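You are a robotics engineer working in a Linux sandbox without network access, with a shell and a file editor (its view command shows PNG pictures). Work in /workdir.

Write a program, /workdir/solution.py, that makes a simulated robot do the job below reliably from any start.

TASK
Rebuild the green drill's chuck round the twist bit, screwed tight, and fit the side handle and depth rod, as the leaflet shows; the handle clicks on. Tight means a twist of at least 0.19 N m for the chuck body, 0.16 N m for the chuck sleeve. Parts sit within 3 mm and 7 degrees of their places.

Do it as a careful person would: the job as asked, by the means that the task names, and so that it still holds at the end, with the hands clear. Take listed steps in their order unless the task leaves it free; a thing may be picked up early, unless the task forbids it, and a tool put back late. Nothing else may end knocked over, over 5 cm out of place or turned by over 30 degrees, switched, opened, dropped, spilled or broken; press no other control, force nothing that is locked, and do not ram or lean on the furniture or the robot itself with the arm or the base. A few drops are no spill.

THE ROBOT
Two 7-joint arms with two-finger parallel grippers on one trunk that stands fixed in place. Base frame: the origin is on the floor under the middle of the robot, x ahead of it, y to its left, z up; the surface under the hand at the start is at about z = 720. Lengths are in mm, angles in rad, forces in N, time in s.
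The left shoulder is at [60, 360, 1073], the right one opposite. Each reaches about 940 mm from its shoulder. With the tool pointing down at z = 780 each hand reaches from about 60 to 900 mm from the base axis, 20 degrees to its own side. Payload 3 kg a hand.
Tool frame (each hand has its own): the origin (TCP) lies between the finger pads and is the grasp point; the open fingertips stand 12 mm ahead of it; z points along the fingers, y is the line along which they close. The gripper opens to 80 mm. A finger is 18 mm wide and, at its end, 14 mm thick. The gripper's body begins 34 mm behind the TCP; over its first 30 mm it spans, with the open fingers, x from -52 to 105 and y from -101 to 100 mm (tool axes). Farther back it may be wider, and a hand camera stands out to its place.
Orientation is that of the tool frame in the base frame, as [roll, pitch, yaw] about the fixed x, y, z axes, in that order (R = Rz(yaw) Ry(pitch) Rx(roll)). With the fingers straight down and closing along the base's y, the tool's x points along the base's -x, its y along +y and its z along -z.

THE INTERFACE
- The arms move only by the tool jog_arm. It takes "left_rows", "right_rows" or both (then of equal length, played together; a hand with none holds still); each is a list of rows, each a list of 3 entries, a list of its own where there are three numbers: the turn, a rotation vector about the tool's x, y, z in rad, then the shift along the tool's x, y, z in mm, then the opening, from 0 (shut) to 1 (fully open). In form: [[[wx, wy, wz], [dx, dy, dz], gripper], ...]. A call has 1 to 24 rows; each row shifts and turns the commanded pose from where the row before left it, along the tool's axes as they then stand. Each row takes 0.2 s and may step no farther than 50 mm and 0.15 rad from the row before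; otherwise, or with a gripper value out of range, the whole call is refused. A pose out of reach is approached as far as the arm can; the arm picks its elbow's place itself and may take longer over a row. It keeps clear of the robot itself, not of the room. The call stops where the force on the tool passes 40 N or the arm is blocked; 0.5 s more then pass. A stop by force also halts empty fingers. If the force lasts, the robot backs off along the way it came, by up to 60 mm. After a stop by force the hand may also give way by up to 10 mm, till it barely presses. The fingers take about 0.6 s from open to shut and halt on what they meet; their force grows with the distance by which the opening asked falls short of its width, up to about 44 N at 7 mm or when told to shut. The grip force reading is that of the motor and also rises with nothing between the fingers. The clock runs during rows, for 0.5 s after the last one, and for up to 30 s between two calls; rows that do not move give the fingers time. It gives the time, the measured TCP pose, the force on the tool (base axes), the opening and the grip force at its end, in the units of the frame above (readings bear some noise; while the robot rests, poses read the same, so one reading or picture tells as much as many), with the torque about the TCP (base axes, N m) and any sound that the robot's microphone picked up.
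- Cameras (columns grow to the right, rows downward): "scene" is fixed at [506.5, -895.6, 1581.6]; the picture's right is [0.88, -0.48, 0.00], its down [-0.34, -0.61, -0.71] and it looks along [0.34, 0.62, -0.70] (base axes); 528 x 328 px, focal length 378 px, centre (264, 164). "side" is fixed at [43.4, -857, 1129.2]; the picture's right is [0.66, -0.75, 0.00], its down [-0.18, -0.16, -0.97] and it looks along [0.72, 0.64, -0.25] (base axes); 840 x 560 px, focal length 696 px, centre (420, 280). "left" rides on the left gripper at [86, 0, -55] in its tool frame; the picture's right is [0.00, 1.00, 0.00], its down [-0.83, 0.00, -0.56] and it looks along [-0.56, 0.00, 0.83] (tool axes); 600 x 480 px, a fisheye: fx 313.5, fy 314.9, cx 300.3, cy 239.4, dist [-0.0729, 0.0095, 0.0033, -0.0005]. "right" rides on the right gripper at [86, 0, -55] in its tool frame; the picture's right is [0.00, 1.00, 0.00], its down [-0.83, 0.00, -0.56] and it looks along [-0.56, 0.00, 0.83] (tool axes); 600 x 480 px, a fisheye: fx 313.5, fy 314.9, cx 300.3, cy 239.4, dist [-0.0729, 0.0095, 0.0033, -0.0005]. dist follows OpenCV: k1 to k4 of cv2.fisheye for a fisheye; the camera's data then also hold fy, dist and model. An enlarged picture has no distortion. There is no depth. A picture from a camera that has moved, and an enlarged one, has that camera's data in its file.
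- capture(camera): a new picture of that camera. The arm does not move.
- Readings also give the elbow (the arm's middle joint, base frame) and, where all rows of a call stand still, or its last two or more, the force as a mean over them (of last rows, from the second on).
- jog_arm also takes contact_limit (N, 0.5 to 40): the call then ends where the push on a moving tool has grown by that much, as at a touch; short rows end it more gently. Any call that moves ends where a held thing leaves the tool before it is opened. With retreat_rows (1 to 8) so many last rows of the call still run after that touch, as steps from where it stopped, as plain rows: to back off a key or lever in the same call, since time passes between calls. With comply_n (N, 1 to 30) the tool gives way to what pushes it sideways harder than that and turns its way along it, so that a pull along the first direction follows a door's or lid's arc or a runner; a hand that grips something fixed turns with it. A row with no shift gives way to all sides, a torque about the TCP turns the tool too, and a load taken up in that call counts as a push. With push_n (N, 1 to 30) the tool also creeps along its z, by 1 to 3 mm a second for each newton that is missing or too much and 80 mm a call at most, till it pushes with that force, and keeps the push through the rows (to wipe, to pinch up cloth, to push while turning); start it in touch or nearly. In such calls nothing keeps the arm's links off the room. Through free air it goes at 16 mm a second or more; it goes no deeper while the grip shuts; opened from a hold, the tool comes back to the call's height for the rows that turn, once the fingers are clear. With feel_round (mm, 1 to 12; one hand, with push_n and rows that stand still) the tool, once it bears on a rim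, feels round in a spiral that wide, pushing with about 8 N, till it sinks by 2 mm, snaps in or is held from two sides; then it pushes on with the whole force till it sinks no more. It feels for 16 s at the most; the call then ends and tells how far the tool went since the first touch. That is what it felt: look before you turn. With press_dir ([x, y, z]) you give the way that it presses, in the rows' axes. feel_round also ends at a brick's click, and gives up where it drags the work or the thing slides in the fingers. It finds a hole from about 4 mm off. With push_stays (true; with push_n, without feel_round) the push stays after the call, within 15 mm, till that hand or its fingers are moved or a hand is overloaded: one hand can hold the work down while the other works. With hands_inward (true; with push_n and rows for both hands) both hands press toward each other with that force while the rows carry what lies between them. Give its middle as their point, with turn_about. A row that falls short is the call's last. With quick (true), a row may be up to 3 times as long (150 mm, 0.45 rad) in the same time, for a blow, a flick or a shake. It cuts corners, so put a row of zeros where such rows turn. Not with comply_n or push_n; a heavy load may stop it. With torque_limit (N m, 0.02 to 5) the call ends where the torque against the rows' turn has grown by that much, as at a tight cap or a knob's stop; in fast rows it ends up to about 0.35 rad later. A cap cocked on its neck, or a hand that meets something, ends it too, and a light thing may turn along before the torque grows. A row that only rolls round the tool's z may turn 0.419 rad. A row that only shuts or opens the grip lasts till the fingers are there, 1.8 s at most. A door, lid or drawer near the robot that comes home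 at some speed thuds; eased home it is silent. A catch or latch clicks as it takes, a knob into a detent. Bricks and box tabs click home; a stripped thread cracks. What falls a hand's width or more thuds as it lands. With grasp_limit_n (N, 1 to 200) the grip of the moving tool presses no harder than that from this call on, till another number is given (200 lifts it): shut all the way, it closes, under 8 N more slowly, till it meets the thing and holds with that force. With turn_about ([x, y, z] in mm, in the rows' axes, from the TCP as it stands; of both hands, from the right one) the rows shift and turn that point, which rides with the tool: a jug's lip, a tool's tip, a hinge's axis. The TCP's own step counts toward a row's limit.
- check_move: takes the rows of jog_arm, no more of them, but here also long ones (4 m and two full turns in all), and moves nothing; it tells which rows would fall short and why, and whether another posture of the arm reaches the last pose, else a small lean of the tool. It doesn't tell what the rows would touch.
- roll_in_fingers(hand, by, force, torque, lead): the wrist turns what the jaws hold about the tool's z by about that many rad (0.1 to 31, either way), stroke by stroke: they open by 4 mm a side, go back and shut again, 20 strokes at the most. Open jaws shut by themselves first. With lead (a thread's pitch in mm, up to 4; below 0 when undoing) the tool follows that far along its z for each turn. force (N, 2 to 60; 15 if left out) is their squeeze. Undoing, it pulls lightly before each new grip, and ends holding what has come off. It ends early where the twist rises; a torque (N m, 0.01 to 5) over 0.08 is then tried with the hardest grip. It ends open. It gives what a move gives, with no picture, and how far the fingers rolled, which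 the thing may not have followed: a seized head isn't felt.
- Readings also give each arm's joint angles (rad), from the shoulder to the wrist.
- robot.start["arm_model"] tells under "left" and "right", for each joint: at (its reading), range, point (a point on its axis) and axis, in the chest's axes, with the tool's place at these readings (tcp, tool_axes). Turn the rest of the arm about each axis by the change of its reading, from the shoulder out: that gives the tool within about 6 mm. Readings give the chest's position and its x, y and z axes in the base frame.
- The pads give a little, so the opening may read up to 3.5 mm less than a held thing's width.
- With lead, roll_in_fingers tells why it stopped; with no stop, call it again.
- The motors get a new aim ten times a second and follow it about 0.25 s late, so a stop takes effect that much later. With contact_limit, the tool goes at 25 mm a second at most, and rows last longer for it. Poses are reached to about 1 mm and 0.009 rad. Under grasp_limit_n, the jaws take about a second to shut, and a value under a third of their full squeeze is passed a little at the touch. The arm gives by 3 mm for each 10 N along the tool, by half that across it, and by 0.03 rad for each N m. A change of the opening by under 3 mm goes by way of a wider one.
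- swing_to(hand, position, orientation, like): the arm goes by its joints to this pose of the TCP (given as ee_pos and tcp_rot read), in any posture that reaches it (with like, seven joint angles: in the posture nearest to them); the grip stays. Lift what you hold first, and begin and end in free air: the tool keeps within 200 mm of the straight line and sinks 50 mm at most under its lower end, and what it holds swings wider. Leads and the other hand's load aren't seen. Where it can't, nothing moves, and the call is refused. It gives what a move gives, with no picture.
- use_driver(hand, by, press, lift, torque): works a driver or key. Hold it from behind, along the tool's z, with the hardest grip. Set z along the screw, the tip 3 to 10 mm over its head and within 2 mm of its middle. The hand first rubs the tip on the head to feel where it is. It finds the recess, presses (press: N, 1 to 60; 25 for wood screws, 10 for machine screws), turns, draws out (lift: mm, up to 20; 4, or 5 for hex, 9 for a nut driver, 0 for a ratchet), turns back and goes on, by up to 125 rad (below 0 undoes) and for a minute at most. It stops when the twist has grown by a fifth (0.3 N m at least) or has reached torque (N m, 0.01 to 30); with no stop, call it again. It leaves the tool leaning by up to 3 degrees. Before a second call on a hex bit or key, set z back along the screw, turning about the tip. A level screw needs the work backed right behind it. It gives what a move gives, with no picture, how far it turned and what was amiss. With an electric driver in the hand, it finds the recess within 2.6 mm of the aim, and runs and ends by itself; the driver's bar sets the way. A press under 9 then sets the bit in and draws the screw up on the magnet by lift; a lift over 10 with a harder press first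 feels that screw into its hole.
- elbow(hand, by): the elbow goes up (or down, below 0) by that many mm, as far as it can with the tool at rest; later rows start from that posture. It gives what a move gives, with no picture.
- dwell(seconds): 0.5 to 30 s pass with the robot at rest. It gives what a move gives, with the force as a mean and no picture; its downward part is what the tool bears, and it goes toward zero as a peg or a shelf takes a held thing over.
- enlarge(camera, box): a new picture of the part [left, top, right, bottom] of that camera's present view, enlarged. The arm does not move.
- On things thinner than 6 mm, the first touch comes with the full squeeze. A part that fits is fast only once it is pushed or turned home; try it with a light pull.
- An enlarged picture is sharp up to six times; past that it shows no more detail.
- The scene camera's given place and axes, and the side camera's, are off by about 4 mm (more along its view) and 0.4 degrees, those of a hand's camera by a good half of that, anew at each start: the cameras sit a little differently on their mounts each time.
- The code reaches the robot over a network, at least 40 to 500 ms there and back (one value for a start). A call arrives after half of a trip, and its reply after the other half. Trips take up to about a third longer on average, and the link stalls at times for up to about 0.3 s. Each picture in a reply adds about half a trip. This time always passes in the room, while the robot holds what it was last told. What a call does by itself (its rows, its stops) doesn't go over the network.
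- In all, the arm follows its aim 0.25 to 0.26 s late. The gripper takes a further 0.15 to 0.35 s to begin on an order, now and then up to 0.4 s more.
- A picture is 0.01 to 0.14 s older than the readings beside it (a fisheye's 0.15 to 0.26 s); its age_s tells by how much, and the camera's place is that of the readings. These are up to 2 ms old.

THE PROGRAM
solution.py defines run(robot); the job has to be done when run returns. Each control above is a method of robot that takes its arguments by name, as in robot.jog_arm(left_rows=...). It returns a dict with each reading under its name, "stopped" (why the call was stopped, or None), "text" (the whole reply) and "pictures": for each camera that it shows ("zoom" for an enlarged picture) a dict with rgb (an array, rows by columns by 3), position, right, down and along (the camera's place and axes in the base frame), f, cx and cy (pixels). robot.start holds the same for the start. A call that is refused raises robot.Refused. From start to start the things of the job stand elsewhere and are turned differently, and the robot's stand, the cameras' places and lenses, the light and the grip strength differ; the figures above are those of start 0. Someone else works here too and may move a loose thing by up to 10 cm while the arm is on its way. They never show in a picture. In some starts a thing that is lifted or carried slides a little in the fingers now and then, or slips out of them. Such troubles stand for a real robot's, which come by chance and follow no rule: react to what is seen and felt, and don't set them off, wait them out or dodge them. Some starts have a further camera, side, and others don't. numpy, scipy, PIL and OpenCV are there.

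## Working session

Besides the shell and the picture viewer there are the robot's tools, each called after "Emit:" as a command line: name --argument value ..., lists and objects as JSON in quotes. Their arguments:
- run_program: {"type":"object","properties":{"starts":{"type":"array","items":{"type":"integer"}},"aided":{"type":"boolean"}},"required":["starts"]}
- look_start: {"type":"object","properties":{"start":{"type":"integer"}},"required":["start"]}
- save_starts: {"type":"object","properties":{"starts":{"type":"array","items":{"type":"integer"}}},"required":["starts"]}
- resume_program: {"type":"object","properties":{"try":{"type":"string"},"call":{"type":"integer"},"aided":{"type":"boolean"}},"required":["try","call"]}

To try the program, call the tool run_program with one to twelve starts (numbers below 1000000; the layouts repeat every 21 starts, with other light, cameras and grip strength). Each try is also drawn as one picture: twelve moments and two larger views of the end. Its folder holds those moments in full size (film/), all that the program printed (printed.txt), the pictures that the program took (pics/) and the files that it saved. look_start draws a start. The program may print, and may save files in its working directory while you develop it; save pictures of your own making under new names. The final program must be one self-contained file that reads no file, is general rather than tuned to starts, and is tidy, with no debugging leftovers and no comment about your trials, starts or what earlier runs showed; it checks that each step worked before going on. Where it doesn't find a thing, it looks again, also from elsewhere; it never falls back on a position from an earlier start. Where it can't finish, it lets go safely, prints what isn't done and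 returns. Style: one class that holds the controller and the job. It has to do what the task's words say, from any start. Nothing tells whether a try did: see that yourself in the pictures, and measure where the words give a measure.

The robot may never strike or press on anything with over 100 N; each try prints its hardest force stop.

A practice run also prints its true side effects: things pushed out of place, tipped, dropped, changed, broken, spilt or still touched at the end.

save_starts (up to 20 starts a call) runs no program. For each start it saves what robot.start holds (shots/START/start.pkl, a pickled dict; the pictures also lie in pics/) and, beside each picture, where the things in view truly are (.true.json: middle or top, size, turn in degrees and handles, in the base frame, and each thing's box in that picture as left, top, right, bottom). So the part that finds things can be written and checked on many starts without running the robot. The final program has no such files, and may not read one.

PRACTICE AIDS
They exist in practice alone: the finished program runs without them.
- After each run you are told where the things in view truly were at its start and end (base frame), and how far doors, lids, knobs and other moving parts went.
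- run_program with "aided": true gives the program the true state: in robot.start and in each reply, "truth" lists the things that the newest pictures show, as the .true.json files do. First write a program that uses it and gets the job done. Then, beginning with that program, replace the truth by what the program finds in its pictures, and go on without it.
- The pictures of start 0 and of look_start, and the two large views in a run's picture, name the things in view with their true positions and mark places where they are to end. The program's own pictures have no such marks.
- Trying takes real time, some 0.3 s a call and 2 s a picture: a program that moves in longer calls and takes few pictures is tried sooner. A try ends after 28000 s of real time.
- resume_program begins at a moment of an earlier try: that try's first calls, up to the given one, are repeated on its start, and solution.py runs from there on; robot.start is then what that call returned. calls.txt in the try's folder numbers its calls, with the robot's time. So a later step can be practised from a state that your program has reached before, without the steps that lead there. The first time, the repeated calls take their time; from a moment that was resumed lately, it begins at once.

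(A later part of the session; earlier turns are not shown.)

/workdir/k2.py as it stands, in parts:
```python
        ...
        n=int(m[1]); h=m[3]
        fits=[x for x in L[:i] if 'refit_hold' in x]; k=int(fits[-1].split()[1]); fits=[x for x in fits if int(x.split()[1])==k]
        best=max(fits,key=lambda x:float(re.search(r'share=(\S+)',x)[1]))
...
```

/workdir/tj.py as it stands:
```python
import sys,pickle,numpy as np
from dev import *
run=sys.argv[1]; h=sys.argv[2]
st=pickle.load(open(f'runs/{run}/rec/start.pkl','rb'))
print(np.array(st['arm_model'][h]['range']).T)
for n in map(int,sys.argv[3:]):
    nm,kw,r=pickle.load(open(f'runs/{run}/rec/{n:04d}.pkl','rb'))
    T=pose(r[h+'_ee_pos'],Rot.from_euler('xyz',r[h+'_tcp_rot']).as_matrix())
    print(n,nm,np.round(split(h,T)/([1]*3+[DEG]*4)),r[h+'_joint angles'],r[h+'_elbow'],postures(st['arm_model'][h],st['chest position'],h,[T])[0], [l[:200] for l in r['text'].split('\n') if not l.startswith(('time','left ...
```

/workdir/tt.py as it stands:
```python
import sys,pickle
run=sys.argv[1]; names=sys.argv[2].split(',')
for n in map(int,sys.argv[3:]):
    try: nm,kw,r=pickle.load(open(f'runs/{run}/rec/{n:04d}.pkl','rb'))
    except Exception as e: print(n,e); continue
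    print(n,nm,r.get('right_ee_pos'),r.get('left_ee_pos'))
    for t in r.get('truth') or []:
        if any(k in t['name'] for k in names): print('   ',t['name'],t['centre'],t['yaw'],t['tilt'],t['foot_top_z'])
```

```bash
cd /workdir; sed -i "s/fits=\[x for x in L\[:i\] if 'refit_hold' in x\];/fits=[x for x in L[:i] if '_hold' in x and ' fit ' in x];/" k2.py; python k2.py 2>&1 | tail -40
```

```text
023_start1 490 left [ 0.  -0.6  3.6] [  1.   -0.5 -30.3]  err[ 1.1  0.7 -0.3]
023_start10 452 left [0.4 0.5 4.3] [  0.7  -0.5 -30. ]  err[ 0.  -0.1  0.4]
023_start13 382 left [-1.  -1.1  3.9] [ -0.6  -0.6 -30.4]  err[ 0.2  0.2 -0.2]
023_start16 402 left [-0.7  0.3  4.5] [  0.2   0.6 -21.1]  err[ 0.7  0.4 -0. ]
023_start20 494 left [-0.8 -0.7  5. ] [-0.9 -0.4 -1.2] MISS err[ 1.   0.2 -0.7]
023_start20 509 left [0.5 0.3 4.5] [  0.8   0.2 -31.1]  err[ 0.8  0.8 -0.8]
023_start4 567 right [-0.7  0.2  4.4] [-0.4  0.3  1.5] MISS err[-1.1 -1.4  0.4]
025_start50 454 right [-1.2  0.5  4. ] [  0.4   1.  -30.2]  err[0.5 0.2 0.1]
026_start45 687 right [-0.2  0.1  4.6] [ -0.6   0.2 -30.1]  err[-0.3  0.7  0.5]
026_start54 552 left [-0.4  0.9  3.5] [ -1.6  -0.5 -30.6]  err[ 1.  -0.1 -0.6]
028_start60 564 left [-1.5 -0.7  3.5] [-1.2 -0.9 -0.6] MISS err[ 0.8  0.6 -0.2]
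028_start60 581 left [-0.4  0.3  3.6] [ -0.6  -0.8 -30.3]  err[ 0.6 -0.3 -0.2]
028_start63 564 left [0.6 0.3 3.1] [  0.7   0.6 -30.6]  err[0.8 0.2 0.1]
028_start64 402 left [-0.1  0.1  2.7] [  1.4  -0.6 -29.9]  err[-0.1  0.4  0.4]
028_start68 413 left [0.1 0.9 4.2] [ -0.1   0.9 -29.6]  err[0.6 0.2 0.7]
028_start69 373 left [ 0.  -0.1  3.8] [ -0.    0.5 -30.4]  err[ 0.4 -0.4 -0.2]
028_start71 574 left [ 0.8 -0.6  4.9] [  1.   -0.9 -29.3]  err[-0.2  0.4  1. ]
028_start74 519 right [-0.9 -0.1  3.7] [  0.4  -0.5 -30.1]  err[ 0.1  0.3 -0.4]
028_start77 428 left [0.2 0.8 4.6] [  0.4   0.3 -30.7]  err[ 0.2  0.  -0.7]
035_start65 414 left [0.2 0.7 4.1] [  0.3   0.  -30.1]  err[0.8 0.4 0.4]
035_start67 534 left [ 0.  -1.3  5.9] [ -1.2  -1.7 -30.6]  err[ 0.3 -0.  -0.1]
035_start70 394 left [ 0.1 -0.5  3.3] [ -0.4   0.1 -30.1]  err[0.1 0.5 0.1]
035_start72 389 left [-0.  -0.6  4.4] [  0.6   0.3 -31.1]  err[ 0.5 -0.1 -0.7]
035_start75 411 left [-0.4 -1.3  4.6] [  0.4  -0.6 -29.9]  err[0.7 0.2 0.3]
035_start76 381 left [ 0.6 -0.6  5.1] [ -1.8  -0.2 -30. ]  err[ 0.2  0.4 -0.2]
035_start78 421 left [-0.6  0.8  4.6] [-1.2  0.5 -0.1] MISS err[ 0.3  0.5 -0.2]
035_start78 439 left [ 7.7  2.5 -9.4] [  8.8   1.6 -47.4]  err[ 16.5   3.  -32.6]
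035_start78 680 right [-0.  -0.   3.8] [  0.4  -0.2 -30.8]  err[ 0.6 -0.1 -0.2]
035_start80 471 left [0.1 0.7 4.7] [  1.2  -0.7 -30.4]  err[ 0.7 -0.2 -0.3]
035_start82 396 left [ 0.1 -0.6  3.4] [ -0.9  -0.5 -30.3]  err[ 0.2 -0.2  0. ]
```

```bash
cd /workdir; grep -n -B7 -A7 "insert<rake_sleeve" runs/035_start67/log.txt | grep -v refit | cut -c1-330; echo; grep -o "^#[0-9]* t=[^ ]* [^ ]* .*cpu[0-9.]*" runs/035_start82/log.txt | awk '{c=substr($NF,4); if (c+0>8) print $1,$2,$3,$NF}'; grep "plan" runs/035_start82/log.txt | cut -c1-170; awk '/^#186 /{p=1} /^#196 /{exit} p' runs/035_start80/log.txt | cut -c1-220
```

```text
66-#55 t=95.2 travel<park  left=20 p=[480.5 381.1 1034.7] F=[-0.2 0.8 0.2] Mz=-0.01 w=80.0 cpu3.8 
67-#56 t=98.0 travel<carry  right=9 p=[817.3 115.1 884.2] F=[-0.1 1.1 -0.1] Mz=0.01 w=5.1  
68-#57 t=99.3 settle<insert  right=4 cl=8 p=[813.9 114.2 880.6] F=[0.1 0.6 0.2] Mz=0.03 w=5.1  
69-#58 t=100.1 settle<insert  right=2 cl=8 p=[813.3 113.9 879.9] F=[0.0 0.7 0.3] Mz=-0.03 w=5.1  
70-#59 t=100.8 settle<insert  right=2 cl=8 p=[813.3 114.0 879.7] F=[0.5 0.0 0.1] Mz=0.02 w=5.1  
71-#60 t=101.7 settle<insert  right=2 cl=8 p=[812.3 114.3 878.8] F=[0.6 -0.2 -0.7] Mz=-0.01 w=5.1  
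72:#61 t=103.1 insert<rake_sleeve  right=22 cl=3 p=[810.7 113.0 874.3] F=[-0.1 0.4 -0.3] Mz=-0.02 w=5.1  
73-#62 t=104.5 press<insert  right=4 push_n=3 p=[810.4 112.7 868.0] F=[-0.3 -0.1 -0.5] Mz=-0.01 w=5.1  
74-#63 t=117.0 press<insert  right=4 push_n=3 feel_round=3 p=[809.1 113.1 856.9] F=[0.0 -0.3 -0.5] Mz=-0.01 w=5.1  
75-#64 t=135.2 press<insert  right=4 push_n=3 feel_round=3 p=[808.8 111.2 845.2] F=[0.4 0.3 -0.4] Mz=0.02 w=5.1  the right tool went since the first touch: [0.3 -1.3 -2.9]
76-#65 t=152.3 press<insert  right=4 push_n=3 feel_round=3 p=[808.0 111.8 842.2] F=[4.5 0.1 1.1] Mz=0.0 w=5.0  the right tool went since the first touch: [-1.0 0.5 -2.8]
77-#66 t=153.9 grip<let_go  right=1 grasp_limit_n=200 p=[807.5 111.9 841.7] F=[0.5 0.4 0.1] Mz=0.0 w=22.1  
78-#67 t=155.2 lift<let_go  right=3 p=[807.7 114.0 862.3] F=[-0.4 0.6 0.4] Mz=0.06 w=22.1  
79-  fit 69 sits ROD [826.11 120.14 723.66] yaw-160.0 tilt0.2 share=0.99 err[ 1.3  0.2 -0.8] true yaw-81.0 tilt0 z[725.0, 850.0]

  plan side handle right grip 2 at [606.  14. 736.   0.   0.   0. -40.] to [780. -80. 934.   0.   0.   0. 109.] True 0.76 0.62 cpu0.4
  plan chuck body right grip 0 at [ 583. -280.  747.    0.    0.    0.   -0.] to [780. -80. 976.   0.   0.   0.  -0.] True 0.40 0.26 cpu1.3
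  plan chuck jaw left grip 3 at [775. 225. 771.   8.   0.  -0. -90.] to [607.  -3. 746.   0.   8.  -0.   0.] False 0.63 1.74 cpu2.8
  plan chuck jaw left grip 3 at [657. 221. 746.   8.   0.  -0. -88.] to [632.  47. 746.   0.   8.  -0.   0.] False 0.53 2.05 cpu2.6
  plan chuck jaw right grip 4 at [631.  47. 746.   0.  -8.   0.  -0.] to [783. -67. 988.   8.  -2.   0.  74.] True 0.44 1.07 cpu0.7
  plan chuck jaw left grip 12 at [775. 181. 770.   0. -12.   0.   0.] to [601.  -2. 746. -12.   0.   0. -90.] False 0.65 1.71 cpu2.7
  plan chuck jaw right grip 8 at [594.  -2. 746.  -0.  -8.   0.  -0.] to [766. -83. 988.   2.  -8.   0.  14.] True 0.43 0.74 cpu0.7
  plan chuck jaw left grip 12 at [775. 131. 770.   0. -12.   0.   0.] to [601.  -2. 746. -12.   0.   0. -90.] False 0.65 1.86 cpu2.7
  plan chuck jaw right grip 7 at [595.  -3. 746.   0.   8.  -0.  -0.] to [789. -89. 988.  -6.  -6.   0. 134.] True 0.42 0.91 cpu0.7
  plan twist bit left grip 0 at [824. 182. 800. -30. -18.   0. -60.] to [ 778.  -80. 1037.   -3.  -35.    0.   -6.] True 0.41 0.37 cpu1.5
  plan chuck sleeve right grip 0 at [ 776. -392.  739.   51.   -9.    0. -100.] to [781. -84. 978.  50.  13.  -0. -76.] True 1.16 0.81 cpu0.9
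  plan depth rod left grip 3 at [820. 129. 834. -36. -21.   0. -60.] to [ 769. -121. 1016.    7.  -41.    0.    9.] True 0.48 0.55 cpu2.0
#186 t=331.9 lift<let_go  left=4 p=[603.9 11.4 778.2] F=[1.1 -0.1 -0.3] Mz=0.0 w=31.9  
  plan chuck jaw right grip 8 at [598.  12. 746.  -0.  -8.   0.  -0.] to [779. -44. 988.   8.  -0.   0.  87.] True 0.43 0.84 cpu0.6
#187 t=337.4 travel<park  left=21 p=[478.8 379.8 1034.1] F=[-0.2 0.2 0.1] Mz=0.02 w=31.9  
#188 t=341.5 travel<take  right=17 p=[598.7 11.9 778.8] F=[-0.7 0.5 0.8] Mz=-0.01 w=28.4  
  fit 190 take JAW [611.33  11.98 720.01] yaw-169.1 tilt0.0 share=0.48 err[-12.7   0.2  11. ] true yaw179.0 tilt83 z[718.0, 732.0]
#191 t=344.2 settle<take  right=4 cl=8 p=[606.4 10.7 777.3] F=[-0.4 0.0 -0.6] Mz=-0.01 w=28.4  
#192 t=346.2 take<fetch  right=7 cl=5 p=[605.4 11.6 744.8] F=[-1.2 0.8 -0.2] Mz=-0.01 w=28.4  
#193 t=347.6 grip<take  right=1 grasp_limit_n=200 p=[605.4 11.6 744.8] F=[-1.2 0.3 -0.4] Mz=0.01 w=0.0  
>>> 193 Trouble: the chuck jaw does not come between the fingers.
#194 t=349.1 grip<back_off  right=1 grasp_limit_n=200 p=[605.4 11.6 744.9] F=[0.1 -0.1 -0.2] Mz=0.02 w=9.7  
#195 t=353.6 travel<park  right=18 p=[481.0 -380.7 1033.6] F=[0.4 0.5 -0.8] Mz=-0.03 w=9.7  
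```

```bash
cd /workdir; python tj.py 035_start67 right 34 36 37 56 57 60 61 62 63 65 | cut -c1-330; grep -n "plan depth" runs/035_start67/log.txt runs/023_start4/log.txt | cut -c1-200;  python tj.py 023_start4 right $(grep -o "^#[0-9]* t=[^ ]* insert<rake" runs/023_start4/log.txt | cut -d' ' -f1 | tr -d '#') | cut -c1-300; awk '/^#17[6-9] /{p=1} /^#187 /{exit} p' runs/035_start80/log.txt | cut -c1-200; python tt.py 035_start80 jaw 182 183 184 185 186 | grep -v "775\.\|978\."
```

```text
[[-2.86 -1.73 -2.86  0.1  -2.86 -0.58 -3.65]
 [ 2.86  1.73  2.86  3.04  2.86  3.12  2.08]]
34 jog_arm [816. 116. 835.  14. -39.   0.  20.] [0.607, 1.304, -0.099, 0.841, -0.269, 0.304, 0.497] [332.3, -181.9, 1077.9] [0.38] ["right joints allow a turn about the tool's z of: [1.92, -4.363]"]
36 jog_arm [643. 114. 877.  14. -39.   0.  20.] [1.086, 0.782, -0.487, 1.808, -0.354, -0.051, 0.853] [221.6, -134.6, 1246.0] [0.46] ["right joints allow a turn about the tool's z of: [2.443, -5.061]"]
37 dwell [643. 114. 877.  14. -39.   0.  20.] [1.086, 0.782, -0.487, 1.808, -0.354, -0.051, 0.853] [221.6, -134.6, 1246.0] [0.46] []
56 jog_arm [817. 115. 884.  13. -29.   0.  20.] [0.764, 1.309, -0.471, 0.705, 0.456, 0.646, 0.12] [319.8, -161.9, 1084.6] [0.26] ["right joints allow a turn about the tool's z of: [2.094, -4.014]"]
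57 jog_arm [814. 114. 881.  11. -26.   0.  20.] [0.688, 1.396, -0.394, 0.483, 0.33, 0.815, 0.19] [330.2, -180.6, 1051.8] [0.13] ["right joints allow a turn about the tool's z of: [1.92, -4.014]"]
60 jog_arm [812. 114. 879.  10. -25.   0.  20.] [0.677, 1.407, -0.374, 0.459, 0.3, 0.836, 0.199] [331.5, -178.2, 1048.5] [0.13] ['right hand out of reach, approached as far as the arm can: row 1 (row 1: the arm is stretched; short by 4.0 mm and 0.035 rad)', "right joints allow a turn about the tool's z of: [1.92, -4.014]"]
61 jog_arm [811. 113. 874.  10. -25.   0.  20.] [0.661, 1.368, -0.278, 0.52, 0.197, 0.812, 0.213] [332.5, -176.1, 1059.2] [0.13] ['right hand out of reach, approached as far as the arm can: row 4 (row 4: the arm is stretched; short by 3.0 mm and 0.0 rad)', "right joints allow a turn about the tool's z of: [1.92, -4.014]"]
62 jog_arm [810. 113. 868.  10. -25.   0.  20.] [0.658, 1.388, -0.276, 0.503, 0.195, 0.812, 0.216] [331.4, -180.6, 1054.4] [0.12] ["right joints allow a turn about the tool's z of: [1.745, -3.84]"]
63 jog_arm [809. 113. 857.  10. -25.   0.  20.] [0.653, 1.421, -0.272, 0.468, 0.19, 0.813, 0.223] [330.8, -179.2, 1042.8] [0.08] ['right hand out of reach, approached as far as the arm can: row 4 (row 4: the arm is stretched; short by 0.0 mm and 0.0 rad)', "right joints allow a turn about the tool's z of: [0.0, -0.175]"]
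65 jog_arm [808. 112. 842.  10. -25.   0.  21.] [0.646, 1.442, -0.257, 0.466, 0.185, 0.792, 0.204] [332.0, -181.9, 1035.2] [0.07] ['right hand out of reach, approached as far as the arm can: row 4 (row 4: the arm is stretched; short by 0.0 mm and 0.0 rad)', "right joints allow a turn about the tool's z of: [0.0, -0.175]", 'the r
runs/035_start67/log.txt:21:  plan depth rod right grip 3 at [816. 116. 834.  14. -39.   0.  20.] to [ 877. -160.  847.   51.  -15.    0.   68.] True 0.52 0.70 cpu1.0
runs/035_start67/log.txt:22:  plan depth rod right grip 3 at [816. 116. 834.  14. -39.   0.  20.] to [ 877. -160.  847.   51.  -15.    0.   68.] True 0.52 0.70 cpu1.0
runs/035_start67/log.txt:511:  plan depth rod left grip 3 at [821. 130. 834. -36. -21.   0. -60.] to [ 769. -122. 1016.    7.  -41.    0.   10.] True 0.48 0.55 cpu1.9
runs/023_start4/log.txt:21:  plan depth rod right grip 0 at [824. 119. 842.  19. -33.   0.  30.] to [ 882. -152.  856.   48.  -14.    0.   68.] True 0.64 0.70 cpu4.7
runs/023_start4/log.txt:22:  plan depth rod right grip 0 at [824. 119. 842.  19. -33.   0.  30.] to [ 882. -152.  856.   48.  -14.    0.   68.] True 0.64 0.70 cpu4.1
runs/023_start4/log.txt:404:  plan depth rod left grip 3 at [825. 123. 835. -30. -17.   0. -60.] to [ 778. -120. 1017.    7.  -34.    0.   11.] True 0.41 0.78 cpu6.2
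runs/023_start4/log.txt:421:  plan depth rod left grip 9 at [653. -67. 733.   0.   0.   0. -40.] to [596.  92. 733.   0.   0.   0. -12.] False 1.32 1.09 cpu12.5
runs/023_start4/log.txt:459:  plan depth rod right grip 5 at [639.  87. 733.   0.   0.   0.  -8.] to [ 781. -120. 1012.   76.  -42.    0.   61.] True 1.06 1.24 cpu3.1
runs/023_start4/log.txt:489:  plan depth rod right grip 5 at [639.  87. 733.   0.   0.   0.  -8.] to [ 781. -120. 1012.   76.  -42.    0.   61.] True 1.15 1.26 cpu2.9
[[-2.86 -1.73 -2.86  0.1  -2.86 -0.58 -3.65]
 [ 2.86  1.73  2.86  3.04  2.86  3.12  2.08]]
55 jog_arm [824. 119. 871.  18. -32.   0.  30.] [0.435, 1.318, 0.29, 0.712, -0.463, 0.517, 0.222] [346.2, -199.6, 1075.9] [0.26] ["right joints allow a turn about the tool's z of: [2.094, -4.014]", "stopped in row 5 (right hand): the force on the tool changed by as much as was asked; the commanded p
#177 t=314.1 travel<take  left=19 p=[774.5 180.5 782.8] F=[0.2 -0.7 0.6] Mz=0.01 w=31.4 cpu3.6 
#178 t=315.2 take<fetch  left=3 cl=5 p=[775.2 180.0 771.1] F=[0.5 0.3 -0.2] Mz=0.01 w=31.4  
#179 t=316.4 grip<take  left=1 grasp_limit_n=200 p=[775.2 180.0 771.4] F=[0.4 -0.6 -0.3] Mz=0.02 w=8.9  
#180 t=318.2 fetch<fit_jaw  left=6 p=[775.1 180.3 794.3] F=[-0.3 0.5 0.4] Mz=-0.02 w=8.9  
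#181 t=323.8 travel<carry  left=24 p=[602.9 13.0 791.8] F=[-1.1 0.2 0.0] Mz=0.01 w=8.9  
#182 t=324.5 travel<carry  left=1 p=[602.3 12.6 791.7] F=[-0.1 0.0 -1.8] Mz=0.01 w=8.9  
#183 t=326.7 set_down<fetch  left=8 cl=4 p=[603.2 12.1 752.8] F=[-0.4 0.5 0.4] Mz=0.0 w=8.9  
#184 t=329.3 set_down<fetch  left=15 cl=2 p=[604.4 11.6 746.5] F=[-0.4 -0.1 0.8] Mz=0.01 w=8.9  stopped in row 10: CONTACT
#185 t=330.5 grip<let_go  left=1 grasp_limit_n=200 p=[604.4 11.6 746.5] F=[-0.7 0.1 -0.7] Mz=0.03 w=31.9  
#186 t=331.9 lift<let_go  left=4 p=[603.9 11.4 778.2] F=[1.1 -0.1 -0.3] Mz=0.0 w=31.9  
  plan chuck jaw right grip 8 at [598.  12. 746.  -0.  -8.   0.  -0.] to [779. -44. 988.   8.  -0.   0.  87.] True 0.43 0.84 cpu0.6
182 jog_arm [479.9, -380.1, 1032.8] [602.3, 12.6, 791.7]
    chuck jaw [602.0, 13.0, 782.0] 180.0 5 [765.0, 798.0]
183 jog_arm [480.0, -380.2, 1032.7] [603.2, 12.1, 752.8]
    chuck jaw [603.0, 13.0, 742.0] 180.0 5 [726.0, 759.0]
184 jog_arm [479.9, -380.2, 1032.8] [604.4, 11.6, 746.5]
    chuck jaw [604.0, 12.0, 736.0] 179.0 5 [720.0, 753.0]
185 jog_arm [479.9, -380.1, 1032.8] [604.4, 11.6, 746.5]
    chuck jaw [611.0, 12.0, 736.0] 179.0 19 [719.0, 753.0]
186 jog_arm [479.9, -380.1, 1032.7] [603.9, 11.4, 778.2]
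    chuck jaw [625.0, 12.0, 725.0] 179.0 83 [718.0, 732.0]
```

```bash
cd /workdir; wc a.py b.py main.py; cat build.sh; cat solution.py; cat ed.py
```

```text
   743   5390  38058 a.py
   911   5946  49758 b.py
  1654  11336  87816 main.py
  3308  22672 175632 total
#!/bin/bash
cd /workdir; cat a.py b.py > main.py; python -m pyflakes main.py 2>/dev/null; python -c "import main"
import sys; sys.path.insert(0,'/workdir')
import dev
def run(robot): dev.go(robot)
def sub(s,old,new):
    assert s.count(old)==1,(s.count(old),old)
    return s.replace(old,new)
def between(s,start,end,new):
    i=s.index(start); j=s.index(end,i); return s[:i]+new+s[j:]
a=open('/workdir/a.py').read(); b=open('/workdir/b.py').read()
def save(a,b):
    open('/workdir/a.py','w').write(a); open('/workdir/b.py','w').write(b)
```

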